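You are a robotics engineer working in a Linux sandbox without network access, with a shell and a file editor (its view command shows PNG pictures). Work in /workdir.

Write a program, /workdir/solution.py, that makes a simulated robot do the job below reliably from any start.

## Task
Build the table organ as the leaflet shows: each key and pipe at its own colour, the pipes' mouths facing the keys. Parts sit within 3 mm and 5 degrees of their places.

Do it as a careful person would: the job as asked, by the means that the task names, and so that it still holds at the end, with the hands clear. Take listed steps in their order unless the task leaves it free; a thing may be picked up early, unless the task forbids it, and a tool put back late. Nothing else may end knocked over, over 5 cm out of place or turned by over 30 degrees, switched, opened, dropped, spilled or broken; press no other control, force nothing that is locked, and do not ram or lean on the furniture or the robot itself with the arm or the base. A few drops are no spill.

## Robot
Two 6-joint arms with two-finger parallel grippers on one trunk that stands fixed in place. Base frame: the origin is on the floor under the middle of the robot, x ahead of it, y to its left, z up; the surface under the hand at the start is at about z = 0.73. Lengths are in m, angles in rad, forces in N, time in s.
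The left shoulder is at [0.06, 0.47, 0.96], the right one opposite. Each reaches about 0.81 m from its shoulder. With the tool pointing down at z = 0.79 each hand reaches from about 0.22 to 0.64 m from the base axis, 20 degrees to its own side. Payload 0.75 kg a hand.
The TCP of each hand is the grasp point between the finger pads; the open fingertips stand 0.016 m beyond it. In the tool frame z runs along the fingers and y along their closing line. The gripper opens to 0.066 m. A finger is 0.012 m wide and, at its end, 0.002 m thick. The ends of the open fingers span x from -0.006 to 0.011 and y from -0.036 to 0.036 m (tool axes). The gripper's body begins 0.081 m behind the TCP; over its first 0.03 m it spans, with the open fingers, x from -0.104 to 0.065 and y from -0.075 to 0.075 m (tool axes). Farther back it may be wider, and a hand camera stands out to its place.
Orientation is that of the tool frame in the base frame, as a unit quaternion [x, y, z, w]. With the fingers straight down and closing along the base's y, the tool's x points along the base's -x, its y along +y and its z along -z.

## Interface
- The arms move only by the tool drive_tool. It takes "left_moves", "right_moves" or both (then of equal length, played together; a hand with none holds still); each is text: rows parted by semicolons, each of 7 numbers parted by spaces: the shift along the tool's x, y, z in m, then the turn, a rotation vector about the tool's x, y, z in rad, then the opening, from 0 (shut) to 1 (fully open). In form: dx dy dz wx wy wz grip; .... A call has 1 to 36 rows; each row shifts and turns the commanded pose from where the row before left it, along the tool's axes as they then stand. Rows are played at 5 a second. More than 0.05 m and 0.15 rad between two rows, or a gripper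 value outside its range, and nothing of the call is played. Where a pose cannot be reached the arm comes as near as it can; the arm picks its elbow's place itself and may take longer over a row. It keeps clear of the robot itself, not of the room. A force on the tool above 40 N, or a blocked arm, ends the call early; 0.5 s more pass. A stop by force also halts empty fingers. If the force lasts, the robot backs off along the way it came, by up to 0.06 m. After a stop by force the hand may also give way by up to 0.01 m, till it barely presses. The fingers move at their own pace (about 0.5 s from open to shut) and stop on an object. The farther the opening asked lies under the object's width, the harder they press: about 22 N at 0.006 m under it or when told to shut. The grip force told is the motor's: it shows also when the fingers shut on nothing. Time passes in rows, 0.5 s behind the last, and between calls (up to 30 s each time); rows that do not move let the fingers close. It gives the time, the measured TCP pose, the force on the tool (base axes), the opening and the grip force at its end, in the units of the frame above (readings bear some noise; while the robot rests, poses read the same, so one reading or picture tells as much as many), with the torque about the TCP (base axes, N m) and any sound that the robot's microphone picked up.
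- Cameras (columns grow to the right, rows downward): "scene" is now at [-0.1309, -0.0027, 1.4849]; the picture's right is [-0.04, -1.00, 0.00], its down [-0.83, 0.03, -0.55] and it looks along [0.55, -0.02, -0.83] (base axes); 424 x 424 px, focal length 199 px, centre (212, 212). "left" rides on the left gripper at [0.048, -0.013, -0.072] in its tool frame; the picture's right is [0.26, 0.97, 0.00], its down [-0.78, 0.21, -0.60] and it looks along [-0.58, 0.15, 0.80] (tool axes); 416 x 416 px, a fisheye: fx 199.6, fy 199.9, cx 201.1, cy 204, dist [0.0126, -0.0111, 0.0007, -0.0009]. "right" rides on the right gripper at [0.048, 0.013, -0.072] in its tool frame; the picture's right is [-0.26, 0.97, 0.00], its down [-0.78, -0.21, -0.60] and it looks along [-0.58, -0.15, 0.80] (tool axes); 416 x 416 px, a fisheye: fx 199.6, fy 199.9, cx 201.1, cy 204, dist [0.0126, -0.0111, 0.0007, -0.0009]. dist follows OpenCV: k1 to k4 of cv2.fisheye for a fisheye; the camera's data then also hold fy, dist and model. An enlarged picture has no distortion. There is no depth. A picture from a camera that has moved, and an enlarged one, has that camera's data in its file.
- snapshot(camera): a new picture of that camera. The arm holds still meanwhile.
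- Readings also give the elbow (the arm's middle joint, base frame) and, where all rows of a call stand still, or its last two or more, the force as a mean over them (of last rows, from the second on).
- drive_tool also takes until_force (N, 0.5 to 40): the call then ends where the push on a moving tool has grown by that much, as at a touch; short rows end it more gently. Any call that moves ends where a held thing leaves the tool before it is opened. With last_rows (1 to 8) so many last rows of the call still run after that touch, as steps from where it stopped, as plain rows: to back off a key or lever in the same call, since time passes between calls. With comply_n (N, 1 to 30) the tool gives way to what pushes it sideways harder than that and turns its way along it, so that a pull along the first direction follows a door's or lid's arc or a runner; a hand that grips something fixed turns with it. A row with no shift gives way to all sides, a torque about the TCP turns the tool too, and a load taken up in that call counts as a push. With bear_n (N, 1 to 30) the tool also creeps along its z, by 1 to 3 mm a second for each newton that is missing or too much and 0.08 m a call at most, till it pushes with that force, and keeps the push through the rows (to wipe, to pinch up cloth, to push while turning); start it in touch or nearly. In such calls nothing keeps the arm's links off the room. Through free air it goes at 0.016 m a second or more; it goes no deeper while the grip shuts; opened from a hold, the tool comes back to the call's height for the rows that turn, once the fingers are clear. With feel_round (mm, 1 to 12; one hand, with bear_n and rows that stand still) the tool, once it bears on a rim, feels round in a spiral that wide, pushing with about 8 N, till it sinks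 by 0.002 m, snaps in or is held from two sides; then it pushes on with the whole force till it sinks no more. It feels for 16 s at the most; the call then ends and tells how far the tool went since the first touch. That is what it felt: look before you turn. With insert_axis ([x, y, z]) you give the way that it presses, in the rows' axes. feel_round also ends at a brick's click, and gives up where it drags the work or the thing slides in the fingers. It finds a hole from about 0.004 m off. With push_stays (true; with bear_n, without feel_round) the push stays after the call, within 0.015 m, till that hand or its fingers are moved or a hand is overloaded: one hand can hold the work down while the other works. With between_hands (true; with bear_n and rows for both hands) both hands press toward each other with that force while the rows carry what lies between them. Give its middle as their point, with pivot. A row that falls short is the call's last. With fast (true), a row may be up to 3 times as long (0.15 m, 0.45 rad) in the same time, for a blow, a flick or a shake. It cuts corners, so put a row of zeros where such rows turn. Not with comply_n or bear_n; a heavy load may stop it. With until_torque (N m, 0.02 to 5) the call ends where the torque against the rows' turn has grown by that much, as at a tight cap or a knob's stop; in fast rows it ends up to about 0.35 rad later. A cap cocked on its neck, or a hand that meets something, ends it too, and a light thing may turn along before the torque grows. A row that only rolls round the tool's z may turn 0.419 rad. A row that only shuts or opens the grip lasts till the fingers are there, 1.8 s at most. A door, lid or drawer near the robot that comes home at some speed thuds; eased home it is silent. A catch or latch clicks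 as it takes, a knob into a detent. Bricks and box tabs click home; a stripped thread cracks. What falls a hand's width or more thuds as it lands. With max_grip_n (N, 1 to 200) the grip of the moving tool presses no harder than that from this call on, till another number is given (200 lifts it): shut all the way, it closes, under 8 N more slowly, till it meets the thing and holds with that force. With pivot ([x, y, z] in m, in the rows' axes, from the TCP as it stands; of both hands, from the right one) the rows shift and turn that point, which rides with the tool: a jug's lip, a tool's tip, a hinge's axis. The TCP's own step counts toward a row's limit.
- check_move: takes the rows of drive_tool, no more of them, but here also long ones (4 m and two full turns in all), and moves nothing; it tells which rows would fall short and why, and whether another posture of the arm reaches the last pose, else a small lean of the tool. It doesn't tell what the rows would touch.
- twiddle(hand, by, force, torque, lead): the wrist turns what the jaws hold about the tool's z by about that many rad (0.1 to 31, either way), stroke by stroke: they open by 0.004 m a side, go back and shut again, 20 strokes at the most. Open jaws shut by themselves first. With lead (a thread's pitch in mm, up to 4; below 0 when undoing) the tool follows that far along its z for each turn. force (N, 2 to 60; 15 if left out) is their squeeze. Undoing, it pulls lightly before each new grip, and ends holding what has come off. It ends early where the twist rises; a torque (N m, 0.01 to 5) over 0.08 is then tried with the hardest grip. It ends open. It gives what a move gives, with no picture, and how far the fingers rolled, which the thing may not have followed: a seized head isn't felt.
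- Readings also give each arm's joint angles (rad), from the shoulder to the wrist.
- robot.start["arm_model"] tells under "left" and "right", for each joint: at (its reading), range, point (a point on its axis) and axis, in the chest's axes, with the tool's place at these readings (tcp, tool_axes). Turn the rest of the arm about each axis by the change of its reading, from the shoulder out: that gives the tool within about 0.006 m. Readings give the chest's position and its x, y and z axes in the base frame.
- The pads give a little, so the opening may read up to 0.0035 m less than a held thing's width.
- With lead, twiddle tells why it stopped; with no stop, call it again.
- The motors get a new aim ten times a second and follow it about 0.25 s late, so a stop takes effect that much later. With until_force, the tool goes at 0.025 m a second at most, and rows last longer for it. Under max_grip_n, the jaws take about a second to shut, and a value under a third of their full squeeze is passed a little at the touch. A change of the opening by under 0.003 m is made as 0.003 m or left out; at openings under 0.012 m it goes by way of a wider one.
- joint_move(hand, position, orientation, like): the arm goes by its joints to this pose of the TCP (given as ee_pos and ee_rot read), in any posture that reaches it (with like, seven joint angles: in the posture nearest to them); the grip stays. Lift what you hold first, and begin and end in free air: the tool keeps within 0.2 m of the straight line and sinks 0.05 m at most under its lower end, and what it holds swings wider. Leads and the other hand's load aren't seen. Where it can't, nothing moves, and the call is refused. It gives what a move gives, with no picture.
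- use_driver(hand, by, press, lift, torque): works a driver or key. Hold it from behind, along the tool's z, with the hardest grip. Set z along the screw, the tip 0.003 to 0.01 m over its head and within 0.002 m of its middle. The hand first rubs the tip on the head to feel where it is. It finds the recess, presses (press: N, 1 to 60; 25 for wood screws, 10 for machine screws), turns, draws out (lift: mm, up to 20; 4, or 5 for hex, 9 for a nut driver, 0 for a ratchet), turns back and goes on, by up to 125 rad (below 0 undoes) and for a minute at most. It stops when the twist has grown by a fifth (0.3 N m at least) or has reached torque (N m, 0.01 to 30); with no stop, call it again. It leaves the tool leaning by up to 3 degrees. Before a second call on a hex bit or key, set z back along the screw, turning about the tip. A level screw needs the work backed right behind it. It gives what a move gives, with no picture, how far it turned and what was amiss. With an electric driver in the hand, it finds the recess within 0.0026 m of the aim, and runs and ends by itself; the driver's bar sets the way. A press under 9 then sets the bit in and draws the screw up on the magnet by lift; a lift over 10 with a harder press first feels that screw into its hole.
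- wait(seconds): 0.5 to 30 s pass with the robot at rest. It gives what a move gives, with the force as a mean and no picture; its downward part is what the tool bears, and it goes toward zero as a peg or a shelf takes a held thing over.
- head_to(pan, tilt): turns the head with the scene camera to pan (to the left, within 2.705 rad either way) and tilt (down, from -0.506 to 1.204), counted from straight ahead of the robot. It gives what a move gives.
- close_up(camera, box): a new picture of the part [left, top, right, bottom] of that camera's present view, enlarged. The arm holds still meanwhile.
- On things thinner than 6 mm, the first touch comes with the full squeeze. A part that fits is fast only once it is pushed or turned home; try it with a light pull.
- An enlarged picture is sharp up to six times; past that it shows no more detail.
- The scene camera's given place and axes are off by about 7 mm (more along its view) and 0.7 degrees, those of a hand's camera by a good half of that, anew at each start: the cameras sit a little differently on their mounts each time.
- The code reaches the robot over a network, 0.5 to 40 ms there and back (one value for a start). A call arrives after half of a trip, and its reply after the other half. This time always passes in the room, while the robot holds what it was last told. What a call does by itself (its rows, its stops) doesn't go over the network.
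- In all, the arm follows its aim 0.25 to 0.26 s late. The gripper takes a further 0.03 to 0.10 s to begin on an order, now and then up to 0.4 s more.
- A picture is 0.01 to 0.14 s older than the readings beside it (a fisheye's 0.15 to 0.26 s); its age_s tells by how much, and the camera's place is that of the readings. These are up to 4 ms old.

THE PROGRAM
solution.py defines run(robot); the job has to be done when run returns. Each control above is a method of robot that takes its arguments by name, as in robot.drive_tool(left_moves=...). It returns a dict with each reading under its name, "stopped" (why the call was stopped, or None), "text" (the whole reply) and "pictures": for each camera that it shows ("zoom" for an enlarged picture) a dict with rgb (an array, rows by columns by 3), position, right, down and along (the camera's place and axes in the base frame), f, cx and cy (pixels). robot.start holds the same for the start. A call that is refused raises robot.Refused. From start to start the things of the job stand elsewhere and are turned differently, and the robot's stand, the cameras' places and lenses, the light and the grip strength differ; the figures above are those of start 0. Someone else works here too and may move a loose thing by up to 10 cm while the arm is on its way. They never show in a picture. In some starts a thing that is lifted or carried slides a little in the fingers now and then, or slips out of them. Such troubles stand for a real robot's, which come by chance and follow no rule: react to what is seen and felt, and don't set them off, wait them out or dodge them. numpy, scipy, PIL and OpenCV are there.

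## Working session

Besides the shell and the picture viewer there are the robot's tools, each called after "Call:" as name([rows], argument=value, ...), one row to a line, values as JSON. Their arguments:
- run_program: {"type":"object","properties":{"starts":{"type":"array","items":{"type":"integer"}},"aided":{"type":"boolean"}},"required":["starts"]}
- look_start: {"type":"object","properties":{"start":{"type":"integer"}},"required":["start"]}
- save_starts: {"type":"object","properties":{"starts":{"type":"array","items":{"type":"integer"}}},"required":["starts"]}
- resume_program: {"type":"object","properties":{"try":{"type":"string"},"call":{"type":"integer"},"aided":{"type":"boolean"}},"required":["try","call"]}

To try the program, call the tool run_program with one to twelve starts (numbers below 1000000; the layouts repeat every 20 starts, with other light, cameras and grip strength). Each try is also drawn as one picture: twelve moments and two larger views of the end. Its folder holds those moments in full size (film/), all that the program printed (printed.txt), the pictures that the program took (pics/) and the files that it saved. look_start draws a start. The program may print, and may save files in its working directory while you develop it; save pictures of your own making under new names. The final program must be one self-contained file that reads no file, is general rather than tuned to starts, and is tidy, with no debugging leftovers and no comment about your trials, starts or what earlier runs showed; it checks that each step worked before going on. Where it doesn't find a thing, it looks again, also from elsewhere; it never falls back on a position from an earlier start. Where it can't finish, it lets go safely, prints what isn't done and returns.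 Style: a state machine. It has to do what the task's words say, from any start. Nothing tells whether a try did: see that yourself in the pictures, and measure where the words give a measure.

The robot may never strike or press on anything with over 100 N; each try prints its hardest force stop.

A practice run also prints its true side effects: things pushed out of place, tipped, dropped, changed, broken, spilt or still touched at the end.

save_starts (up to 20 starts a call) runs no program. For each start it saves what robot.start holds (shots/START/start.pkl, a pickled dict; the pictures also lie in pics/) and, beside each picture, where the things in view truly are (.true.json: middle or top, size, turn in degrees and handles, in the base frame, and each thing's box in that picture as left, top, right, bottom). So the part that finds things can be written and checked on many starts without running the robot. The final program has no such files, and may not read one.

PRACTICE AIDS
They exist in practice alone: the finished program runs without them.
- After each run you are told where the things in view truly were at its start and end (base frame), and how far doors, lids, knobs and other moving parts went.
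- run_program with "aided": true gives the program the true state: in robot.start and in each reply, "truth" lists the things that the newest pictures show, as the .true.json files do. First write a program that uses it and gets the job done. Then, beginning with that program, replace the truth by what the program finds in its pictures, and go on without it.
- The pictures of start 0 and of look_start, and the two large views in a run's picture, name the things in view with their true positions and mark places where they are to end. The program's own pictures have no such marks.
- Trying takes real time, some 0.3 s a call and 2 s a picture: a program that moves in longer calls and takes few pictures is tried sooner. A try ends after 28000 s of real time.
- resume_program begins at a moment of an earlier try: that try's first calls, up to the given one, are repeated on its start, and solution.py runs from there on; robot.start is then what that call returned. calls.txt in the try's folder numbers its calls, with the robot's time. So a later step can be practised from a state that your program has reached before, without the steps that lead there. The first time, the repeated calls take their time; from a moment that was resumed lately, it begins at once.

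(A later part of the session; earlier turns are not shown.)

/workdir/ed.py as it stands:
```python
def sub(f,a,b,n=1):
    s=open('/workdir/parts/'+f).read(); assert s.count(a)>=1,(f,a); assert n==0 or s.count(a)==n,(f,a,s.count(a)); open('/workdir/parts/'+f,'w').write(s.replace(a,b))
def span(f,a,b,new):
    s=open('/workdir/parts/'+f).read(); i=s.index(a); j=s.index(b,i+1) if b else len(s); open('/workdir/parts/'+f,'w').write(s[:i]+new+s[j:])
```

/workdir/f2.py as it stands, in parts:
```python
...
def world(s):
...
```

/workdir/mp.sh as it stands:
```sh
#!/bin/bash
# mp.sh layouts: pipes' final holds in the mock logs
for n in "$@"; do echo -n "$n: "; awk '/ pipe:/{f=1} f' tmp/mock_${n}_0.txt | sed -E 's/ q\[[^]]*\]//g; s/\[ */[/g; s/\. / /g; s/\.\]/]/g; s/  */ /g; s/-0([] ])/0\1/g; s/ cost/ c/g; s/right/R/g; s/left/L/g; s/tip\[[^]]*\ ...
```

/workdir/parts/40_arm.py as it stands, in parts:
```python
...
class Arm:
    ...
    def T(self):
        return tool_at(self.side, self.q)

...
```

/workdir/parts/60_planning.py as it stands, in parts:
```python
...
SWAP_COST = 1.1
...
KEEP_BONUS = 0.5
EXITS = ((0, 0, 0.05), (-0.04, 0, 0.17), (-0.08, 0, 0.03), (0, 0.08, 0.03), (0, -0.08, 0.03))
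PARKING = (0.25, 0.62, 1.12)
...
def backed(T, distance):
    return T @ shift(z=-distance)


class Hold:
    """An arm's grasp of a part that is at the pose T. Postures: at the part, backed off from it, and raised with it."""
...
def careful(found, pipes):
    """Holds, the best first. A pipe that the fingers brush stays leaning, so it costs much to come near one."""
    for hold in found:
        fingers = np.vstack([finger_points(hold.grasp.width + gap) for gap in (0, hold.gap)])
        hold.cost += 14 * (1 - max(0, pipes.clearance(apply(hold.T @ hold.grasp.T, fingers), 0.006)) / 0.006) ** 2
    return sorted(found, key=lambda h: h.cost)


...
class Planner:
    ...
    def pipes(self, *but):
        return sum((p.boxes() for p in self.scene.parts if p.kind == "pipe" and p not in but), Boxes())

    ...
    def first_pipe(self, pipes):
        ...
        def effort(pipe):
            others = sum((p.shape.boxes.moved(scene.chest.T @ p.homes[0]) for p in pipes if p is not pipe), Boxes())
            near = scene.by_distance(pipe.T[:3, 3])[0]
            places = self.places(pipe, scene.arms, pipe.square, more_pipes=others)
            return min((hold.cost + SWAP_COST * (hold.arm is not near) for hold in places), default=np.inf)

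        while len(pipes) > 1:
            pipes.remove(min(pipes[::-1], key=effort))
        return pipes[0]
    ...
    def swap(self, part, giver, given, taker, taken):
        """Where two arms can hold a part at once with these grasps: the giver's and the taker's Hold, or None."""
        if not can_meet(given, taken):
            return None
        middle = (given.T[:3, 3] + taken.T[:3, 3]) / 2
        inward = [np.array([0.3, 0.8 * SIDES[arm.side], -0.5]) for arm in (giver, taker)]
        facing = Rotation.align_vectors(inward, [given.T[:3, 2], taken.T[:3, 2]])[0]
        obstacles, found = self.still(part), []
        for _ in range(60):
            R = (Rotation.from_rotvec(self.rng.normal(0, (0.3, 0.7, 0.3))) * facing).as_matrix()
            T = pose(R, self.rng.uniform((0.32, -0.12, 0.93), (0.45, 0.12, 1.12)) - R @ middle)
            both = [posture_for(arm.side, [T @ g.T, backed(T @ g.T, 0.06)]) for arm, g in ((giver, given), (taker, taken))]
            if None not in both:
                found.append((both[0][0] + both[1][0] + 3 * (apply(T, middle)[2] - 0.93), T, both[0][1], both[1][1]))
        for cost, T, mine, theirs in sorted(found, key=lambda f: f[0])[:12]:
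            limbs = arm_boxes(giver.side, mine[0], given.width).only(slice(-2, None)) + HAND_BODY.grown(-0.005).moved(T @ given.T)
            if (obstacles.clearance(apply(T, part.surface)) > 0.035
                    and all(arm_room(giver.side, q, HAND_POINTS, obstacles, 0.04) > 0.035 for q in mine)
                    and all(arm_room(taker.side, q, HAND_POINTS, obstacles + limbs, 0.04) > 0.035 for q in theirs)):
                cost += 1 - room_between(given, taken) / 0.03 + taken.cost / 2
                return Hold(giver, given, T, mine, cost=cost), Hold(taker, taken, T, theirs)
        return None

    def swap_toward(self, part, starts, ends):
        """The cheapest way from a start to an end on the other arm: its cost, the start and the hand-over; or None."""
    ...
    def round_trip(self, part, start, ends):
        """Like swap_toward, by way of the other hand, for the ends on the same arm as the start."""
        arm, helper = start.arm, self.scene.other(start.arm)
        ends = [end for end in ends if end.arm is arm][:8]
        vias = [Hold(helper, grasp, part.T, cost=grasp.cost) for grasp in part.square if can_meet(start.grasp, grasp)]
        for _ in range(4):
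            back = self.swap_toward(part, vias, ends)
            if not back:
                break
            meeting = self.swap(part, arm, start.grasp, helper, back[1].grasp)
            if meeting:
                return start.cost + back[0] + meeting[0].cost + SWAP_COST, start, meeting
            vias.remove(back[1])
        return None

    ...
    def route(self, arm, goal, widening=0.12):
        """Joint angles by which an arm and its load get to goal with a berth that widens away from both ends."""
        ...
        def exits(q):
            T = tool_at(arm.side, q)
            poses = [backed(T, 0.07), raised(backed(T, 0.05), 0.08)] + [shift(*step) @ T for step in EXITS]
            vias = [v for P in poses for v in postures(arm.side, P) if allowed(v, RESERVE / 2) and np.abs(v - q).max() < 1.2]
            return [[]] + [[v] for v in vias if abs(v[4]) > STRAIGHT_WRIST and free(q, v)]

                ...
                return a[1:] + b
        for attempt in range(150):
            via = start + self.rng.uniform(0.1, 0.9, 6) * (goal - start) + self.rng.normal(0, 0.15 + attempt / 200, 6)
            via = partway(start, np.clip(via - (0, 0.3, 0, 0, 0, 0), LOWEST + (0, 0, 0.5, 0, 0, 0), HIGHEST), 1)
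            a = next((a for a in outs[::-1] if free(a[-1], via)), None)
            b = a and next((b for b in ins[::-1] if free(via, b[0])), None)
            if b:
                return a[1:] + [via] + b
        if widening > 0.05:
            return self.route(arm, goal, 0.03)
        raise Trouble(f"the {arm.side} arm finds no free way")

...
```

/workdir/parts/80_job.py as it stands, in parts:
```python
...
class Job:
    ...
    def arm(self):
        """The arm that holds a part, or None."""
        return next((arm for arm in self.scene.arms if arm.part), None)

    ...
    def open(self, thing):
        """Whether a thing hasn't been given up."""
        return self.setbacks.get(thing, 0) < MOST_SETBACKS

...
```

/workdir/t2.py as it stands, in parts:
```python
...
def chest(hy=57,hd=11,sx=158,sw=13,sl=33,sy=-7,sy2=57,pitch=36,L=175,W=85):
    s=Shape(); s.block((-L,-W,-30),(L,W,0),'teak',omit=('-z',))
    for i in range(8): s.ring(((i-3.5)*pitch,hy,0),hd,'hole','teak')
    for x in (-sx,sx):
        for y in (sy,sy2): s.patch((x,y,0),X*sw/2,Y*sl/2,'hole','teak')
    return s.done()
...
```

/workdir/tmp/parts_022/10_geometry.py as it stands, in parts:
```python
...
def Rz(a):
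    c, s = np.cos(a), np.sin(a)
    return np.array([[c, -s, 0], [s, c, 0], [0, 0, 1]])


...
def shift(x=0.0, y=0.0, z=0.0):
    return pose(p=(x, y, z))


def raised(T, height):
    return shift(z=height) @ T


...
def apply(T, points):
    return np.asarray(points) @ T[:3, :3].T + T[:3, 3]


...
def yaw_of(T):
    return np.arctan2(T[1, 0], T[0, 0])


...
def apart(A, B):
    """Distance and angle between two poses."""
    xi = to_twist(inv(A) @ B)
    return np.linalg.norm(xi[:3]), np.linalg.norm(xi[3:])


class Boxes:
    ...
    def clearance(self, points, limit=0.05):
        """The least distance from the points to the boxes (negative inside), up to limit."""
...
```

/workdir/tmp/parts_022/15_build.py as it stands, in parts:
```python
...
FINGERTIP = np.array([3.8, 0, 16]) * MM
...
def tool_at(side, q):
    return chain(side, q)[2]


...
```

```bash
cd /workdir && sed -n 30,60p tmp/mock_9_0.txt | cut -c1-220; grep -n "pipe" -A2 tmp/mock_4_0.txt | sed -n 1,14p | cut -c1-260; cat f2.py | head -40
```

```text
[609] green pipe: left tip[  0.   0. 131.] z[ 0.  0. -1.] q[ 0.4  0.7  1.1 -0.   1.3 -0.6] gap16 cost0.11
  next left tip[ -0.   0. 131.] z[ 0. -0. -1.] q[ 0.9  0.7  0.9 -0.   1.5  0.9] gap14 cost1.06
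[653] yellow pipe: left tip[  0.   0. 161.] z[ 0.   0.6 -0.8] q[ 0.8  0.7  1.2 -0.6  1.   1.3] gap11 cost0.28
  next left tip[  0.   0. 161.] z[-0.   0.6 -0.8] q[ 0.8  0.6  1.   0.8  1.  -1.2] gap14 cost1.00 | right tip[  0.   0. 121.] z[ 0.  -1.  -0.2] q[0.6 0.2 2.  1.6 0.7 1. ] gap14 cost0.00
  next right tip[ -0.   0. 121.] z[-0.  -1.  -0.2] q[0.9 0.3 1.6 0.6 0.6 2. ] gap14 cost0.62 | left tip[  0.   0. 160.] z[ 0.3  0.  -0.9] q[ 0.8  0.4  1.2 -2.5 -1.3  0.5] gap14 cost0.00
  next left tip[ -0.  -0. 160.] z[ 0.3  0.  -0.9] q[ 1.1  0.5  1.3 -0.3  1.3  1.2] gap14 cost0.39
[752] red pipe: left tip[  0.   0. 192.] z[ 0.3  0.  -0.9] q[ 0.4  0.6  1.2  0.3  1.2 -0.9] gap16 cost0.09
  next left tip[ -0.   0. 192.] z[ 0.3 -0.  -0.9] q[ 1.2  0.4  1.3 -0.3  1.4  1.3] gap14 cost0.51
[793] orange pipe: left tip[  0.   0. 153.] z[ 0.  0. -1.] q[ 0.3  0.5  1.3 -0.   1.3 -1.3] gap16 cost0.10
  next left tip[  0.  -0. 154.] z[ 0.  0. -1.] q[ 1.   0.5  1.1 -0.   1.5  1.1] gap14 cost0.55
Setback: the left arm finds no free way.
  next left tip[  0.  -0. 154.] z[ 0.  0. -1.] q[ 1.   0.5  1.1 -0.   1.5  1.1] gap14 cost1.80
Setback: the left arm finds no free way.
  next left tip[  0.  -0. 154.] z[ 0.  0. -1.] q[ 1.   0.5  1.1 -0.   1.5  1.1] gap14 cost3.05
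Setback: the left arm finds no free way.
  next left tip[  0.  -0. 154.] z[ 0.  0. -1.] q[ 1.   0.5  1.1 -0.   1.5  1.1] gap14 cost4.30
Setback: the left arm finds no free way.
  next left tip[  0.  -0. 154.] z[ 0.  0. -1.] q[ 1.   0.5  1.1 -0.   1.5  1.1] gap14 cost5.55
Setback: the left arm finds no free way.
  next left tip[  0.  -0. 154.] z[ 0.  0. -1.] q[ 1.   0.5  1.1 -0.   1.5  1.1] gap14 cost6.80
[844] teal pipe: left tip[ 0.  0. 96.] z[ 0.  0. -1.] q[ 0.5  0.5  1.6 -0.   1.1 -1. ] gap16 cost0.15
  next left tip[-0.  0. 96.] z[ 0.  0. -1.] q[ 0.8  0.8  0.8 -0.   1.5  0.9] gap14 cost4.05
[889] pink pipe: left tip[  0.   0. 112.] z[ 0.  0. -1.] q[ 0.6  0.6  1.4 -0.   1.2 -2.4] gap16 cost0.05
  next left tip[  0.  -0. 112.] z[-0. -0. -1.] q[ 1.2  0.7  1.  -0.5  1.   0.8] gap14 cost1.09 | right tip[ 0.  0. 75.] z[ 1.   0.  -0.2] q[ 0.7  0.2  2.3 -0.3 -0.9  2.6] gap14 cost0.00
  next right tip[-0.  0. 75.] z[ 1.   0.  -0.2] q[0.6 0.4 1.7 1.1 1.3 2.2] gap14 cost0.86 | left tip[  0.   0. 116.] z[ 0.  -0.8 -0.6] q[ 1.   0.5  1.1  0.2  1.1 -1.8] gap14 cost0.00
  next left tip[ -0.   0. 116.] z[ 0.  -0.8 -0.6] q[0.5 0.7 1.2 0.9 0.9 1.6] gap14 cost0.95
[992] purple pipe: left tip[  0.   0. 118.] z[ 0.3  0.  -0.9] q[0.2 0.3 1.9 0.4 0.9 1.7] gap16 cost0.09
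  next left tip[  0.   0. 118.] z[ 0.3 -0.  -0.9] q[ 0.9  0.8  0.8 -0.3  1.3 -2.2] gap14 cost2.55
[1033] blue pipe: left tip[  0.   0. 129.] z[ 0.3  0.  -0.9] q[ 0.6  0.6  1.4  0.3  1.  -1. ] gap16 cost0.09
  next left tip[  0.   0. 129.] z[ 0.3  0.  -0.9] q[ 0.9  0.7  1.  -0.3  1.3  1. ] gap14 cost3.02
The organ is built.
25:[550] pipe rack: right tip[36.  0. 31.] z[-0.7  0.  -0.7] q[0.9 0.6 1.9 1.6 0.4 1.1] gap16 cost0.65
26-  next right tip[36. -0. 32.] z[-0.7  0.  -0.7] q[0.5 1.  0.9 0.8 1.  1.7] gap14 cost0.86
27:[598] green pipe: left tip[  0.   0. 153.] z[ 0.3  0.  -0.9] q[ 0.1  0.6  1.2  0.4  1.2 -1.4] gap16 cost0.43
28-  next left tip[ -0.   0. 153.] z[ 0.3 -0.  -0.9] q[ 0.9  0.6  1.7  2.2  0.9 -2.5] gap14 cost0.82 | right tip[  0.   0. 114.] z[-0.9  0.  -0.4] q[0.9 0.4 1.5 0.  1.3 2.5] gap14 cost0.00
29-  next right tip[ -0.  -0. 113.] z[-0.9 -0.  -0.4] q[0.5 1.  0.9 1.2 1.  1.5] gap14 cost1.38
30:[671] yellow pipe: left tip[  0.  -5. 163.] z[ 0.   0.9 -0.4] q[ 0.6  0.4  2.  -2.1  0.6 -0.7] gap16 cost0.59
31-  next left tip[  0.  -4. 163.] z[-0.   0.9 -0.4] q[ 1.   0.7  1.2 -1.3  1.  -1.4] gap5 cost4.05
32:[715] orange pipe: left tip[  0.  -5. 177.] z[ 0.   0.8 -0.6] q[-0.   0.3  1.9  1.2  0.3 -1.5] gap16 cost1.03
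33-  next left tip[ -0.  -4. 177.] z[ 0.   0.8 -0.6] q[ 0.9  0.6  1.2 -0.9  1.   1.3] gap9 cost5.40
34:[759] red pipe: left tip[  0.   0. 151.] z[ 0.6  0.  -0.8] q[ 0.1  0.7  1.1  0.6  1.3 -1.7] gap16 cost0.28
35-  next left tip[ -0.  -0. 151.] z[ 0.6 -0.  -0.8] q[ 0.5  0.7  1.1  0.6  1.2 -1.2] gap14 cost0.65
36:[804] teal pipe: left tip[  0.   0. 140.] z[ 0.3  0.  -0.9] q[0.  0.5 1.4 0.4 1.3 1.3] gap16 cost0.09
37-  next left tip[  0.  -0. 140.] z[ 0.3  0.  -0.9] q[ 1.4  0.4  1.9 -1.5  1.3 -2.6] gap14 cost0.93 | right tip[  0.   0. 100.] z[-0.8  0.  -0.6] q[ 1.   0.7  1.8 -0.2 -1.   2. ] gap14 cost0.00
38-  next right tip[  0.  -0. 100.] z[-0.8  0.  -0.6] q[0.5 0.9 0.9 0.9 1.1 1.7] gap14 cost0.77
exec(open('lib.py').read())
class FR:
    def __init__(s,n): s.start=pickle.load(open(f'shots/{n}/start.pkl','rb'))
def world(s):
    w=Worker(FR(s)); sc=w.scene; t={}
    for f in glob.glob(f'shots/{s}/pics/*.true.json'):
        d=json.load(open(f)); d=d if isinstance(d,list) else d.get('things',d)
        for x in d: t[x['name']]=x
    W=truthposes(t.values()); P=sc.parts; sc.chest.T=levelled(W['organ wind chest'],.796); P[8].T=levelled(W['black key rail'],.73); P[9].T=levelled(W['pipe rack board'],.73)
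    for i,c in enumerate(COLOURS): P[i].T=levelled(W[c+' organ key'],.73) if c+' organ key' in W else None
    a,b=W['orange lipped organ pipe'][:3,3],W['yellow lipped organ pipe'][:3,3]; d=b-a; sc.stand.T=flat(*((a+b)/2)[:2],0.73,np.arctan2(d[1],d[0]))@shift(y=-0.0355)
    for c,(x,y) in dict(orange=(-87,37),green=(-29,37),red=(29,37),yellow=(87,37),purple=(-87,-37),teal=(-29,-37),pink=(29,-37),blue=(87,-37)).items():
        n=c+' lipped organ pipe'; P[10+COLOURS.index(c)].T=flat(*apply(sc.stand.T,[x*MM,y*MM,.006]),yaw_of(W[n]) if n in W else yaw_of(sc.stand.T))
    sc.clutter=Boxes()
    for a in sc.arms: a.read=posture_for(a.side,[pose(DOWN,np.array(PARKING)*(1,-SIDES[a.side],1))])[1][0]
    return w
if __name__=='__main__':
  for s in map(int,sys.argv[1:]):
    w=world(s); sc=w.scene; row=[]; t0=time.time(); worst=0
    for p in sc.parts:
        if p.T is None: row.append('?'); continue
        A=w.planner.picks(p); B=w.planner.places(p,sc.arms,p.square); c=('p' if not A else '')+('X' if not B else '')
        if not c:
            h=w.planner.first_hold(p); c='L' if h.grasp.leans else '.' if any(b.arm is h.arm and b.grasp is h.grasp.square for b in B) else 'h'; worst=max(worst,B[0].cost,A[0].cost)
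        row.append(c); p.T=sc.chest.T@p.homes[0]; p.seat=p.homes[0]
    print('%2d'%s,sc.chest.T[:2,3].round(2),'%4d'%(yaw_of(sc.chest.T)/DEG),''.join(row[:8]),''.join(row[8:10]),''.join(row[10:]),'stand',sc.stand.T[:2,3].round(2),int(yaw_of(sc.stand.T)/DEG),'worst %.1f %.0fs'%(worst,time.time()-t0),flush=True)
```

```bash
cd /workdir && cat > t26.py <<'E'
# t26.py layout pipe placed... : ways for a pipe
exec(open('f2.py').read().split("if __name__")[0])
n=int(sys.argv[1]); w=world(n); sc=w.scene; P=sc.parts; pl=w.planner
def D(h): g=h.grasp.T; return '%s tip%s z%s q%s gap%.0f c%.2f'%(h.arm.side[0],(apply(g,FINGERTIP)*1e3).round(0),g[:3,2].round(1),h.qs[0].round(1) if len(h.qs) else '',h.gap*1e3,h.cost)
for p in P[:10]+[P[10+int(i)] for i in sys.argv[3:]]: p.T=sc.chest.T@p.homes[0]; p.seat=p.homes[0]
part=P[10+int(sys.argv[2])]
picks,places=pl.picks(part),pl.places(part,sc.arms,part.square)
print('picks',len(picks)); [print('  ',D(h)) for h in picks[:4]]
print('places',len(places)); [print('  ',D(h)) for h in places[:8]]
print('swap',(lambda r:r and (r[0],D(r[1]),D(r[2][1])))(pl.swap_toward(part,picks,places)))
for s in picks[:6]:
    t=time.time(); r=pl.round_trip(part,s,places); print('round',r and (round(r[0],2),D(r[1]),D(r[2][1])),'%.1fs'%(time.time()-t))
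E
export OMP_NUM_THREADS=1; python t26.py 4 2 3; python t26.py 7 2 3
```

```text
picks 42
   l tip[  0.   0. 161.] z[ 0.   0.6 -0.8] q[ 0.5  0.4  1.6 -0.5  0.6 -2.4] gap16 c0.17
   l tip[  0.   0. 161.] z[ 0.   0.6 -0.8] q[ 0.5  0.4  1.6 -0.5  0.6  0.8] gap11 c0.28
   l tip[  0.   0. 160.] z[ 0.   0.3 -0.9] q[ 0.4  0.6  1.3 -0.2  1.   0.5] gap16 c0.42
   l tip[  0.   0. 163.] z[ 0.   0.9 -0.4] q[ 0.6  0.4  1.9 -2.1  0.6 -0.7] gap16 c0.50
places 58
   l tip[  0.   0. 120.] z[ 0.8  0.  -0.6] q[0.5 0.8 1.1 0.9 1.  1.7] gap14 c0.71
   l tip[  0.   0. 163.] z[ 0.9  0.  -0.4] q[0.5 0.7 1.2 1.3 1.  1.4] gap14 c0.86
   l tip[  0.   0. 142.] z[ 0.8  0.  -0.6] q[ 0.5  0.8  1.   0.9  1.  -1.4] gap14 c1.01
   l tip[  0.   0. 120.] z[ 0.8  0.  -0.6] q[ 0.5  0.8  1.1  0.9  1.  -1.4] gap14 c1.16
   l tip[  0.   0. 142.] z[ 0.8  0.  -0.6] q[0.5 0.8 1.1 0.9 1.  1.7] gap14 c1.26
   l tip[  0.   0. 162.] z[ 0.8  0.  -0.6] q[ 0.5  0.7  1.   0.9  1.  -1.3] gap14 c1.59
   l tip[  0.   0. 162.] z[ 0.8  0.  -0.6] q[0.5 0.7 1.  0.9 1.  1.8] gap14 c1.77
   l tip[  0.   0. 119.] z[ 0.6  0.  -0.8] q[ 0.6  0.9  0.8  0.5  1.2 -1.1] gap14 c1.79
swap (np.float64(10.635513019466522), 'l tip[  0.   0. 162.] z[ 0.   0.8 -0.6] q[ 0.5  0.4  1.8 -1.2  0.4  1.5] gap16 c0.55', 'r tip[  0.   0. 121.] z[-1.   0.  -0.2] q[ 1.   0.2  1.9 -0.6  0.6  0.8] gap14 c0.00')
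round (np.float64(6.57), 'l tip[  0.   0. 161.] z[ 0.   0.6 -0.8] q[ 0.5  0.4  1.6 -0.5  0.6 -2.4] gap16 c0.17', 'r tip[  0.   0. 121.] z[-1.   0.  -0.2] q[1.  0.5 1.4 0.7 0.6 2.4] gap14 c0.00') 0.2s
round (np.float64(6.54), 'l tip[  0.   0. 161.] z[ 0.   0.6 -0.8] q[ 0.5  0.4  1.6 -0.5  0.6  0.8] gap11 c0.28', 'r tip[  0.   0. 121.] z[-1.   0.  -0.2] q[0.9 0.5 1.9 2.4 0.5 0.9] gap14 c0.00') 0.2s
round (np.float64(6.69), 'l tip[  0.   0. 160.] z[ 0.   0.3 -0.9] q[ 0.4  0.6  1.3 -0.2  1.   0.5] gap16 c0.42', 'r tip[  0.   0. 121.] z[-1.   0.  -0.2] q[0.9 0.7 1.  0.7 1.1 2.4] gap14 c0.00') 0.2s
round (np.float64(7.59), 'l tip[  0.   0. 163.] z[ 0.   0.9 -0.4] q[ 0.6  0.4  1.9 -2.1  0.6 -0.7] gap16 c0.50', 'r tip[  0.   0. 121.] z[ 0.  -1.  -0.2] q[ 0.7  0.7  1.8  2.   1.3 -1.9] gap14 c0.00') 0.3s
round None 0.0s
round (np.float64(6.94), 'l tip[  0.   0. 162.] z[ 0.   0.8 -0.6] q[ 0.5  0.4  1.8 -1.2  0.4  1.5] gap16 c0.55', 'r tip[  0.   0. 121.] z[-1.   0.  -0.2] q[0.8 0.7 1.3 1.1 1.  2.5] gap14 c0.00') 0.2s
picks 47
   l tip[  0.   0. 161.] z[ 0.   0.6 -0.8] q[ 0.6  0.4  1.6 -0.5  0.6 -2.3] gap16 c0.17
   l tip[  0.   0. 161.] z[ 0.   0.6 -0.8] q[ 0.6  0.4  1.6 -0.5  0.6  0.9] gap11 c0.28
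   l tip[  0.   0. 116.] z[ 0.  0. -1.] q[ 0.5  0.8  0.9 -0.   1.4  2. ] gap16 c0.29
   l tip[  0.   0. 138.] z[ 0.  0. -1.] q[ 0.5  0.8  0.9 -0.   1.4  2. ] gap16 c0.33
places 47
   l tip[  0.   0. 120.] z[ 0.8  0.  -0.6] q[ 0.5  0.9  0.8  0.9  1.1 -1.3] gap14 c1.94
   l tip[  0.   0. 121.] z[ 0.9  0.  -0.4] q[ 0.5  0.9  1.   1.2  1.  -1.7] gap14 c2.02
   l tip[  0.   0. 143.] z[ 0.9  0.  -0.4] q[ 0.5  0.9  0.9  1.2  1.1 -1.6] gap14 c2.48
   l tip[  0.   0. 163.] z[ 0.9  0.  -0.4] q[ 0.5  0.9  0.9  1.2  1.1 -1.6] gap14 c2.49
   l tip[  0.   0. 142.] z[ 0.8  0.  -0.6] q[0.5 0.9 0.8 0.8 1.1 1.8] gap14 c2.82
   l tip[  0.  -5. 163.] z[ 0.   0.9 -0.4] q[ 1.   0.8  1.1 -1.3  0.9 -1.5] gap5 c4.57
   l tip[  0.  -5. 163.] z[ 0.   1.  -0.2] q[ 1.   0.8  1.2 -1.7  1.  -1.1] gap5 c4.74
   r tip[  0.  -5. 163.] z[ 0.   1.  -0.2] q[ 1.1  1.   0.8 -1.5  1.  -1.3] gap5 c4.80
swap (np.float64(8.11266894727524), 'l tip[  0.   0. 158.] z[ 0.  0. -1.] q[ 0.5  0.8  0.8 -0.   1.5  2. ] gap16 c0.57', 'r tip[  0.  -5. 143.] z[ 0.   1.  -0.2] q[ 0.9  0.2  2.1 -2.   0.6 -1.6] gap14 c0.00')
round (np.float64(8.17), 'l tip[  0.   0. 161.] z[ 0.   0.6 -0.8] q[ 0.6  0.4  1.6 -0.5  0.6 -2.3] gap16 c0.17', 'r tip[  0.   0. 121.] z[-1.   0.  -0.2] q[0.8 0.5 1.5 0.9 1.  2. ] gap14 c0.00') 0.2s
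round (np.float64(8.15), 'l tip[  0.   0. 161.] z[ 0.   0.6 -0.8] q[ 0.6  0.4  1.6 -0.5  0.6  0.9] gap11 c0.28', 'r tip[  0.   0. 121.] z[-1.   0.  -0.2] q[1.  0.5 1.4 0.7 0.6 2.4] gap14 c0.00') 0.2s
round None 0.0s
round (np.float64(10.72), 'l tip[  0.   0. 138.] z[ 0.  0. -1.] q[ 0.5  0.8  0.9 -0.   1.4  2. ] gap16 c0.33', 'r tip[  0.   0. 121.] z[ 0.  -1.  -0.2] q[ 1.2  0.5  1.4 -0.4  0.6 -2.6] gap14 c0.00') 0.1s
round (np.float64(8.5), 'l tip[  0.   0. 162.] z[ 0.   0.8 -0.6] q[ 0.7  0.4  1.8 -1.2  0.5  1.6] gap16 c0.42', 'r tip[  0.   0. 121.] z[-1.   0.  -0.2] q[ 1.1  0.1  2.1 -0.7  0.6 -2.1] gap14 c0.00') 0.2s
round (np.float64(8.55), 'l tip[  0.   0. 162.] z[ 0.   0.8 -0.6] q[ 0.7  0.4  1.8 -1.3  0.4 -1.5] gap16 c0.43', 'r tip[  0.   0. 121.] z[-1.   0.  -0.2] q[0.7 0.5 2.3 2.5 1.2 0.2] gap14 c0.00') 0.2s
```

```bash
cd /workdir && python - <<'E'
exec(open('ed.py').read())
f='parts/60_planning.py'
sub(f,"hold.cost += 14 * (1 - max(0, pipes.clearance(apply(hold.T @ hold.grasp.T, fingers), 0.006)) / 0.006) ** 2",
 "hold.cost += 16 * (1 - max(0, pipes.clearance(apply(hold.T @ hold.grasp.T, fingers), 0.0075)) / 0.0075) ** 2")
sub(f,"return Hold(giver, given, T, mine, cost=cost), Hold(taker, taken, T, theirs)","return Hold(giver, given, T, mine, cost=cost / 2), Hold(taker, taken, T, theirs)")
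sub(f,"vias = [Hold(helper, grasp, part.T, cost=grasp.cost) for","vias = [Hold(helper, grasp, part.T, cost=grasp.cost / 4) for")
sub(f,"EXITS = ((0, 0, 0.05), (-0.04, 0, 0.17), (-0.08, 0, 0.03), (0, 0.08, 0.03), (0, -0.08, 0.03))",
 "UPWARD_EXITS = [(0, 0, 0.05), (-0.04, 0, 0.17)]\nSIDEWAYS_EXITS = [(0.08, 0, 0.03), (-0.08, 0, 0.03), (0, 0.08, 0.03), (0, -0.08, 0.03)]")
sub(f,"""            poses = [backed(T, 0.07), raised(backed(T, 0.05), 0.08)] + [shift(*step) @ T for step in EXITS]
""","""            steps = UPWARD_EXITS + [Rz(0 if chest is None else yaw_of(chest)) @ step for step in SIDEWAYS_EXITS]
            poses = [backed(T, 0.07), raised(backed(T, 0.05), 0.08)] + [shift(*step) @ T for step in steps]
""")
sub(f,"""            T = tool_at(arm.side, q)
            steps""","""            T, chest = tool_at(arm.side, q), self.scene.chest.T
            steps""")
sub(f,"""        if widening > 0.05:
            return self.route(arm, goal, 0.03)
""","""        if widening > 0.01:
            return self.route(arm, goal, widening / 4)
""")
sub(f,"""            places = self.places(pipe, scene.arms, pipe.square, more_pipes=others)
            return min((hold.cost + SWAP_COST * (hold.arm is not near) for hold in places), default=np.inf)
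""","""            places = self.places(pipe, scene.arms, pipe.square, more_pipes=others)
            neighbours = sum(apart(p.homes[0], pipe.homes[0])[0] < 0.05 for p in scene.parts
                             if p.kind == "pipe" and p is not pipe and (p in pipes or p.seat is not None))
            return min((hold.cost + SWAP_COST * (hold.arm is not near) for hold in places), default=np.inf) + 1.5 * (neighbours == 2)
""")
E
./build.sh; export OMP_NUM_THREADS=1; (python mock.py 0 4 7 9 10 1 2 3 5 6 > tmp/ma.txt 2>&1 &) ; timeout 570 python mock.py 11 12 16 14 18 8 13 15 17 19 > tmp/mb.txt 2>&1; cat tmp/ma.txt tmp/mb.txt
```

```text
0:0 OK calls 1045 66s swaps 5 aside 0 [] {} 
4:0 OK calls 1106 68s swaps 7 aside 1 [] {"the red key can't be taken to its place as it is he": 1} 
7:0 OK calls 1037 60s swaps 6 aside 0 [] {} 
9:0 OK calls 1078 129s swaps 4 aside 3 ['pull [-201.   57.]', 'pull [-201.   57.]', 'pull [-201.   57.]'] {"the pink key can't be taken to its place as it is h": 1, 'the left arm finds no free way.': 5} 
10:0 OK calls 1017 55s swaps 5 aside 0 [] {} 
1:0 OK calls 1041 68s swaps 6 aside 0 [] {} 
2:0 OK calls 1244 69s swaps 8 aside 1 [] {"the red key can't be taken to its place as it is he": 1} 
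11:0 OK calls 1321 78s swaps 11 aside 2 ['pull [-23.  -5.]', 'pull [-23.  -5.]'] {"the red key can't be taken to its place as it is he": 1} 
12:0 OK calls 1120 62s swaps 8 aside 0 [] {} 
16:0 OK calls 1047 62s swaps 6 aside 0 [] {} 
14:0 OK calls 1225 86s swaps 9 aside 2 ['pull [-70.   4.]', 'pull [-70.   4.]'] {} 
18:0 OK calls 1268 112s swaps 9 aside 2 ['pull [-104.  -19.]', 'pull [-110.   -0.]', 'pull [-110.   -0.]'] {} 
8:0 OK calls 1081 69s swaps 4 aside 0 [] {} 
13:0 FAIL ['pink pipe'] calls 1082 68s swaps 6 aside 1 [] {} Traceback (most recent call last):
  File "<stdin>", line 3, in <module>
  File "<string>", line 2, in sub
FileNotFoundError: [Errno 2] No such file or directory: '/workdir/parts/parts/60_planning.py'
```

```bash
cd /workdir && pkill -f mock.py; cat ed.py; tail -8 tmp/mock_13_0.txt | cut -c1-200; python - <<'E'
exec(open('ed.py').read())
f='60_planning.py'
sub(f,"hold.cost += 14 * (1 - max(0, pipes.clearance(apply(hold.T @ hold.grasp.T, fingers), 0.006)) / 0.006) ** 2",
 "hold.cost += 16 * (1 - max(0, pipes.clearance(apply(hold.T @ hold.grasp.T, fingers), 0.0075)) / 0.0075) ** 2")
sub(f,"return Hold(giver, given, T, mine, cost=cost), Hold(taker, taken, T, theirs)","return Hold(giver, given, T, mine, cost=cost / 2), Hold(taker, taken, T, theirs)")
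sub(f,"vias = [Hold(helper, grasp, part.T, cost=grasp.cost) for","vias = [Hold(helper, grasp, part.T, cost=grasp.cost / 4) for")
sub(f,"EXITS = ((0, 0, 0.05), (-0.04, 0, 0.17), (-0.08, 0, 0.03), (0, 0.08, 0.03), (0, -0.08, 0.03))",
 "UPWARD_EXITS = [(0, 0, 0.05), (-0.04, 0, 0.17)]\nSIDEWAYS_EXITS = [(0.08, 0, 0.03), (-0.08, 0, 0.03), (0, 0.08, 0.03), (0, -0.08, 0.03)]")
sub(f,"""            poses = [backed(T, 0.07), raised(backed(T, 0.05), 0.08)] + [shift(*step) @ T for step in EXITS]
""","""            steps = UPWARD_EXITS + [Rz(0 if chest is None else yaw_of(chest)) @ step for step in SIDEWAYS_EXITS]
            poses = [backed(T, 0.07), raised(backed(T, 0.05), 0.08)] + [shift(*step) @ T for step in steps]
""")
sub(f,"""            T = tool_at(arm.side, q)
            steps""","""            T, chest = tool_at(arm.side, q), self.scene.chest.T
            steps""")
sub(f,"""        if widening > 0.05:
            return self.route(arm, goal, 0.03)
""","""        if widening > 0.01:
            return self.route(arm, goal, widening / 4)
""")
sub(f,"""            places = self.places(pipe, scene.arms, pipe.square, more_pipes=others)
            return min((hold.cost + SWAP_COST * (hold.arm is not near) for hold in places), default=np.inf)
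""","""            places = self.places(pipe, scene.arms, pipe.square, more_pipes=others)
            neighbours = sum(apart(p.homes[0], pipe.homes[0])[0] < 0.05 for p in scene.parts
                             if p.kind == "pipe" and p is not pipe and (p in pipes or p.seat is not None))
            return min((hold.cost + SWAP_COST * (hold.arm is not near) for hold in places), default=np.inf) + 1.5 * (neighbours == 2)
""")
E
./build.sh
```

```text
def sub(f,a,b,n=1):
    s=open('/workdir/parts/'+f).read(); assert s.count(a)>=1,(f,a); assert n==0 or s.count(a)==n,(f,a,s.count(a)); open('/workdir/parts/'+f,'w').write(s.replace(a,b))
def span(f,a,b,new):
    s=open('/workdir/parts/'+f).read(); i=s.index(a); j=s.index(b,i+1) if b else len(s); open('/workdir/parts/'+f,'w').write(s[:i]+new+s[j:])
  next right tip[-0.  0. 88.] z[-0.8  0.  -0.6] q[0.4 0.7 1.4 1.  1.  1.4] gap14 cost0.60
[926] pink pipe: left tip[  0.   0. 115.] z[ 0.6  0.  -0.8] q[0.3 0.4 1.8 0.8 0.6 1.7] gap16 cost0.17
  next left tip[  0.  -0. 115.] z[ 0.6 -0.  -0.8] q[0.8 0.4 1.6 1.4 0.7 1.4] gap14 cost0.88 | right tip[ 0.  0. 74.] z[-0.8  0.  -0.6] q[0.8 0.3 1.7 0.3 1.  2.3] gap14 cost0.00
  next right tip[-0. -0. 74.] z[-0.8  0.  -0.6] q[0.3 0.6 1.5 1.1 1.  1.2] gap14 cost0.63
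[1001] purple pipe: left tip[ 0.  0. 79.] z[ 0.9  0.  -0.4] q[-0.2  0.6  2.2  1.7  1.1  0.4] gap16 cost0.63
  next left tip[ 0. -0. 79.] z[ 0.9 -0.  -0.4] q[0.9 0.7 1.3 1.1 0.8 2. ] gap14 cost0.34 | right tip[  0.   0. 118.] z[-0.3  0.  -0.9] q[ 0.6  0.2  1.7  0.7  1.2 -1.1] gap14 cost0.00
  next right tip[ -1.  -0. 118.] z[-0.3 -0.  -0.9] q[ 0.5  0.6  1.1  0.3  1.2 -1.1] gap14 cost0.38
The organ is built.
```

```bash
cd /workdir && cat > mall.sh <<'E'
#!/bin/bash
# mall.sh seed [opts]: all layouts in the mock
cd /workdir; export OMP_NUM_THREADS=1; s=$1; shift
python mock.py "$@" $(for n in 9 0 4 7 10 1 2 3 5 6; do echo $n:$s; done) > tmp/ma.txt 2>&1 &
python mock.py "$@" $(for n in 11 12 16 14 18 8 13 15 17 19; do echo $n:$s; done) > tmp/mb.txt 2>&1; wait
cat tmp/ma.txt tmp/mb.txt | sed "s/can't be taken to its place as it is h[a-z]*/NOWAY/g; s/pull \[[^]]*\]/pull/g" | cut -c1-250
E
chmod +x mall.sh; ./mall.sh 0
```

```text
Still running in the background as job /tmp/bash_jobs.1000/f63c3c1164fe (pid 8862).
```

```bash
cd /workdir && cat /tmp/bash_jobs.1000/f63c3c1164fe/stdout; ./mp.sh 0 4 7 9 10 11 12 14 16 18
```

```text
9:0 OK calls 1182 142s swaps 4 aside 6 ['pull', 'pull', 'pull'] {"the pink key NOWAY": 1, "the pink pipe can't be taken to its place as it is ": 3} 
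0:0 OK calls 1179 80s swaps 6 aside 0 [] {} 
4:0 OK calls 1222 71s swaps 11 aside 1 [] {"the red key NOWAY": 1} 
7:0 OK calls 1111 61s swaps 8 aside 0 [] {} 
10:0 OK calls 1081 57s swaps 5 aside 0 [] {} 
1:0 OK calls 1154 65s swaps 8 aside 0 [] {} 
2:0 OK calls 1193 66s swaps 10 aside 1 [] {"the red key NOWAY": 1} 
3:0 OK calls 1218 70s swaps 10 aside 0 [] {} 
5:0 OK calls 1038 64s swaps 6 aside 0 [] {} 
6:0 OK calls 1176 67s swaps 10 aside 0 [] {} 
11:0 OK calls 1328 80s swaps 11 aside 2 ['pull', 'pull'] {"the red key NOWAY": 1} 
12:0 OK calls 1161 66s swaps 10 aside 0 [] {} 
16:0 OK calls 1300 73s swaps 8 aside 0 [] {} 
14:0 OK calls 1213 85s swaps 9 aside 2 ['pull', 'pull'] {} 
18:0 OK calls 1286 113s swaps 9 aside 2 ['pull', 'pull', 'pull'] {} 
8:0 OK calls 1065 63s swaps 7 aside 0 [] {} 
13:0 FAIL ['pink pipe'] calls 1187 70s swaps 9 aside 1 [] {} 
15:0 OK calls 1210 73s swaps 9 aside 1 [] {} 
17:0 OK calls 1133 72s swaps 7 aside 0 [] {} 
19:0 FAIL ['pink pipe'] calls 1194 72s swaps 10 aside 1 [] {"the red key NOWAY": 1} 
0: ; red h R z[0 -0.6 -0.8] c0.58 ; ora L z[-0.9 0 -0.4] c3.54 ; yel h h L z[-0.8 0 -0.6] c1.32 ; gre L z[-0.6 0 -0.8] c1.89 S ; gre L z[-0.8 0 -0.6] c0.76 ; tea L z[-0.6 0 -0.8] c0.54 ; blu L z[-0.3 0 -0.9] c0.39 S ; blu L z[-0.6 0 -0.8] c0.51 S ; blu L z[-0.3 0 -0.9] c0.51 ; pur L z[-0.3 0 -0.9] c0.34 ; pin L z[-0.3 0 -0.9] c0.33
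4: ; gre h R z[-0.9 0 -0.4] c1.38 ; yel h h L z[0.9 0 -0.4] c0.85 ; ora h h L z[0.9 0 -0.4] c0.90 ; red L z[0.6 0 -0.8] c0.65 ; tea h R z[-0.8 0 -0.6] c0.78 ; blu h R z[-0.8 0 -0.6] c0.60 ; pur h R z[-0.8 0 -0.6] c0.60 ; pin h R z[-0.8 0 -0.6] c0.63 
7: ; gre h R z[-0.9 0 -0.4] c1.33 ; yel L z[0 0.9 -0.4] gap5 c5.36 ; ora h h L z[0.9 0 -0.4] c2.55 ; red L z[0.9 0 -0.4] c0.91 ; tea h R z[-0.8 0 -0.6] c0.75 ; blu h R z[-0.8 0 -0.6] c0.60 ; pur h R z[-0.8 0 -0.6] c0.61 ; pin h R z[-0.8 0 -0.6] c0.63 
9: ; gre L z[0 0 -1] c1.15 ; yel h h L z[0.3 0 -0.9] c0.39 ; ora L z[0 0 -1] c0.38 ; red L z[0.3 0 -0.9] c0.49 ; tea L z[0 0 -1] c5.68 ; blu L z[0.3 0 -0.9] c6.86 ; pur h R z[0 1 -0.2] gap5 c5.93 ; pin S # ; pin S # ; pin S # ; pin h R z[0 0.9 -0.4] gap9 c9.30 
10: ; red L z[0 1 -0.2] c2.14 ; ora h R z[-1 0 -0.2] c3.76 ; yel R z[-0.9 0 -0.4] c0.93 ; gre h R z[-0.8 0 -0.6] c0.72 ; tea h R z[-0.8 0 -0.6] c0.64 ; blu R z[-0.8 0 -0.6] c1.40 ; pur h R z[-0.8 0 -0.6] c0.59 ; pin h R z[-0.8 0 -0.6] c0.62 S ; pur R z[-0.3 0 -0.9] c1.00 
11: ; yel L z[0 0.6 -0.8] c0.79 ; ora L z[0 0.8 -0.6] gap9 c8.94 ; red L z[0 0.6 -0.8] gap5 c5.42 S ; red L z[0 0.9 -0.4] gap9 c8.90 ; gre h R z[-0.9 0 -0.4] c1.98 ; tea h R z[-0.9 0 -0.4] c1.07 ; blu h R z[-0.8 0 -0.6] c0.61 ; pur h R z[-0.8 0 -0.6] c0.62 ; pin h R z[-0.8 0 -0.6] c0.61 
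12: ; gre h R z[-0.9 0 -0.4] c1.81 ; yel h h L z[0.9 0 -0.4] c1.53 ; ora L z[0.8 0 -0.6] c2.11 ; red L z[0.9 0 -0.4] c0.94 ; tea h R z[-0.9 0 -0.4] c1.15 ; blu h R z[-0.8 0 -0.6] c0.72 ; pur h R z[-0.8 0 -0.6] c0.62 ; pin h R z[-0.8 0 -0.6] c0.61 
14: ; red h R z[-0.9 0 -0.4] c0.99 ; ora h R z[-0.9 0 -0.4] c0.92 ; yel h R z[-0.8 0 -0.6] c0.70 ; gre L z[-0.6 0 -0.8] c1.48 ; tea L z[-0.6 0 -0.8] c0.63 ; blu L z[-0.3 0 -0.9] c0.61 ; pur L z[-0.3 0 -0.9] c0.34 ; pin L z[-0.3 0 -0.9] c0.34 
16: ; gre h R z[-0.9 0 -0.4] c2.34 ; yel h h L z[0.6 0 -0.8] c0.70 ; ora L z[0.6 0 -0.8] c0.59 S ; ora L z[0.6 0 -0.8] c0.65 S ; ora L z[0.6 0 -0.8] c0.98 ; red L z[0.3 0 -0.9] c0.69 ; tea h R z[-0.9 0 -0.4] c1.19 S ; tea R z[-0.9 0 -0.4] c1.06 ; blu h R z[-0.9 0 -0.4] c0.78 ; pur h R z[-0.8 0 -0.6] c0.64 S ; pur R z[-0.8 0 -0.6] c0
18: ; red h R z[-0.9 0 -0.4] c0.94 ; ora h R z[-0.9 0 -0.4] c0.93 ; yel h R z[-0.8 0 -0.6] c0.68 ; gre h R z[-0.8 0 -0.6] c0.68 S ; gre R z[-0.3 0 -0.9] c0.36 ; tea h R z[-0.8 0 -0.6] c0.63 ; blu h R z[-0.8 0 -0.6] c0.60 ; pur h R z[-0.3 0 -0.9] c0.34 ; pin h R z[-0.6 0 -0.8] c0.43 
```

```bash
cd /workdir && cat t24.py; cat t25.py; export OMP_NUM_THREADS=1; python t24.py 11 -0.023 -0.005 0 | cut -c1-250;  python t24.py 11 -0.05 -0.005 0 | cut -c1-250
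```

```text
# t24.py layout dx dy dyaw: place options of the pipes
exec(open('/workdir/f2.py').read().split("if __name__")[0])
w=world(int(sys.argv[1])); sc=w.scene; pl=w.planner
if len(sys.argv)>2: sc.chest.T=shift(float(sys.argv[2]),float(sys.argv[3]))@sc.chest.T@pose(Rz(float(sys.argv[4])*DEG))
print(sc.chest.T[:2,3].round(3),round(yaw_of(sc.chest.T)/DEG),'stand',sc.stand.T[:2,3].round(2))
def seat(p): p.seat=p.homes[0]; p.T=sc.chest.T@p.seat
d=lambda h:'%s%s%d@%d%s:%.1f'%(h.arm.side[0],'X' if abs(h.grasp.T[0,1])>.5 else 'Y',round(np.arctan2(h.grasp.T[0,2]+h.grasp.T[1,2],-h.grasp.T[2,2])/DEG),(p.surface[:,2].max()-apply(h.grasp.T,FINGERTIP)[2])*1e3,'s'*int(np.abs(apply(h.grasp.T,FINGERTIP)[:2]).max()>.004),h.cost)
for q in sc.parts[:10]: seat(q)
for grp in (sc.parts[10:14],sc.parts[14:]):
    for p in grp:
        for tag,nb in (('alone',[]),('lower',[q for q in grp if sc.parts.index(q)<sc.parts.index(p)]),('upper',[q for q in grp if sc.parts.index(q)>sc.parts.index(p)])):
            if (nb or tag=='alone') and (grp[0] is sc.parts[14] or tag=='alone'): print(p.name,tag,*map(d,pl.places(p,sc.arms,p.square,more_pipes=sum((q.shape.boxes.moved(sc.chest.T@q.homes[0]) for q in nb),Boxes()))[:6]))
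    for q in grp: seat(q)
exec(open('/workdir/f2.py').read().split("if __name__")[0])
for n in map(int,sys.argv[1:]):
    w=world(n); sc=w.scene; t=time.time(); ok=w.planner.within_reach(sc.chest.T); r=None if ok else w.planner.pull()
    print(n,sc.chest.T[:2,3].round(3),round(yaw_of(sc.chest.T)/DEG),ok or r and (r[0].arm.side,((r[1].T-r[0].T)[:2,3]*1e3).round(0),round(yaw_of(r[1].T)/DEG),w.planner.within_reach(r[1].T),[p.name for p in w.planner.lying_in(sum((sc.chest.shape.boxes.moved(between(r[0].T,r[1].T,t)) for t in (.3,.6,1)),Boxes()))]),'%.0fs'%(time.time()-t),flush=True)
[0.522 0.051] -92 stand [0.45 0.39]
red pipe alone lX35@17:0.6 lX35@37:0.6 lX35@59:0.6 lY65@15:0.9 lY65@35:0.9 lY65@57:1.0
orange pipe alone lX35@37:0.5 lX35@17:0.6 lX35@59:0.6 lX50@58:0.8 lY65@15:0.9 lY65@35:0.9
yellow pipe alone lX35@59:0.6 lX35@37:0.6 lX35@17:0.8 lX50@58:0.8 lX50@36s:0.8 lY65@57:0.8
green pipe alone lX50@36:0.7 lX50@58:0.8 lX50@36s:0.8 lY65@35:0.9 lX50@16s:0.9 lX50@16:0.9
teal pipe alone rY-80@34:3.3 rY-80@14:3.5 lX80@14s:5.4 lX80@34s:7.4 lX80@14s:7.5 rX80@14s:8.5
teal pipe upper lX80@14s:5.4 lX80@34s:7.4 lX80@14s:7.5 rX80@14s:8.5 lX65@35s:9.1 lX65@15s:9.1
blue pipe alone rY-65@57:0.9 rY-65@35:0.9 lX65@35:1.0 rX65@35:1.0 lX65@35s:1.0 lX65@15:1.0
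blue pipe lower rY-65@57:0.9 rY-65@35:0.9 rY-65@15:1.0 rY-80@14:1.1 rY-80@34:1.3 rY-80@56:1.7
blue pipe upper lX65@15s:4.6 rX65@15s:4.6 lX65@15:5.0 rX65@15:5.1 lX65@35s:5.7 rX65@35s:5.8
purple pipe alone rY-65@35:0.7 rY-50@58:0.8 rY-65@57:0.8 rY-65@15:0.8 rX50@16:0.8 rX50@36:0.8
purple pipe lower rY-65@35:0.7 rY-50@58:0.8 rY-65@57:0.8 rY-65@15:0.8 rY-50@36:0.9 rY-80@14:1.0
purple pipe upper rX50@16s:3.8 rX65@15s:4.1 rX50@16s:4.5 rX65@15s:4.5 rX65@35s:5.3 rX80@34s:5.8
pink pipe alone rY-50@58:0.6 rY-50@36:0.6 rY-50@16:0.7 rX50@16:0.7 rX35@59:0.7 rX35@37:0.7
pink pipe lower rY-50@58:0.6 rY-50@36:0.6 rY-50@16:0.7 rY-65@35:0.8 rY-65@15:0.8 rY-65@57:0.9
[0.495 0.051] -92 stand [0.45 0.39]
red pipe alone lX20@60:0.6 lX35@17:0.6 lX35@37:0.6 lX35@59:0.6 lX20@38:0.6 lY35@59:0.7
orange pipe alone lX35@17:0.5 lX35@37:0.5 lX35@59:0.6 lX20@60:0.7 lY35@59:0.7 lX50@58:0.8
yellow pipe alone lX35@17:0.5 lX35@37:0.5 lX35@59:0.5 lY50@58:0.7 lX50@58:0.8 lX50@36s:0.8
green pipe alone lX35@59:0.6 lX35@37:0.7 lY50@58:0.7 lY50@36:0.7 lX50@36:0.7 lX50@58:0.8
teal pipe alone rY-65@35:1.0 rY-65@15:1.0 rY-65@57:1.1 rY-65@57:1.8 rY-65@15:2.4 rY-80@56:2.4
teal pipe upper lX80@14s:5.4 rX80@14s:5.8 lX80@34s:7.4 lX80@14s:7.5 rX80@34s:7.7 rX80@14s:7.7
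blue pipe alone rY-50@58:0.7 rY-65@35:0.8 rY-65@57:0.8 rY-65@15:0.8 rY-50@36:0.9 rX65@35:0.9
blue pipe lower rY-50@58:0.7 rY-65@35:0.8 rY-65@57:0.8 rY-65@15:0.8 rY-50@36:0.9 rY-80@14:1.0
blue pipe upper lX65@15s:4.5 rX65@15s:4.5 lX65@15:4.9 rX65@15:4.9 lX50@16s:5.3 rX50@16s:5.4
purple pipe alone rY-50@36:0.6 rY-50@58:0.6 rY-50@16:0.7 rX50@16:0.7 rY-65@35:0.7 rY-65@57:0.8
purple pipe lower rY-50@36:0.6 rY-50@58:0.6 rY-50@16:0.7 rY-65@35:0.7 rY-65@57:0.8 rY-65@15:0.8
purple pipe upper rX50@16s:3.7 rX65@15s:4.1 rX50@16s:4.4 lX65@15s:4.5 rX65@15s:4.5 lX65@15s:5.0
pink pipe alone rX35@17:0.5 rX35@37:0.5 rY-50@58:0.6 rY-50@36:0.6 rY-35@17:0.6 rX35@59:0.6
pink pipe lower rY-50@58:0.6 rY-50@36:0.6 rY-35@17:0.6 rY-50@16:0.7 rY-65@35:0.8 rY-65@15:0.8
```

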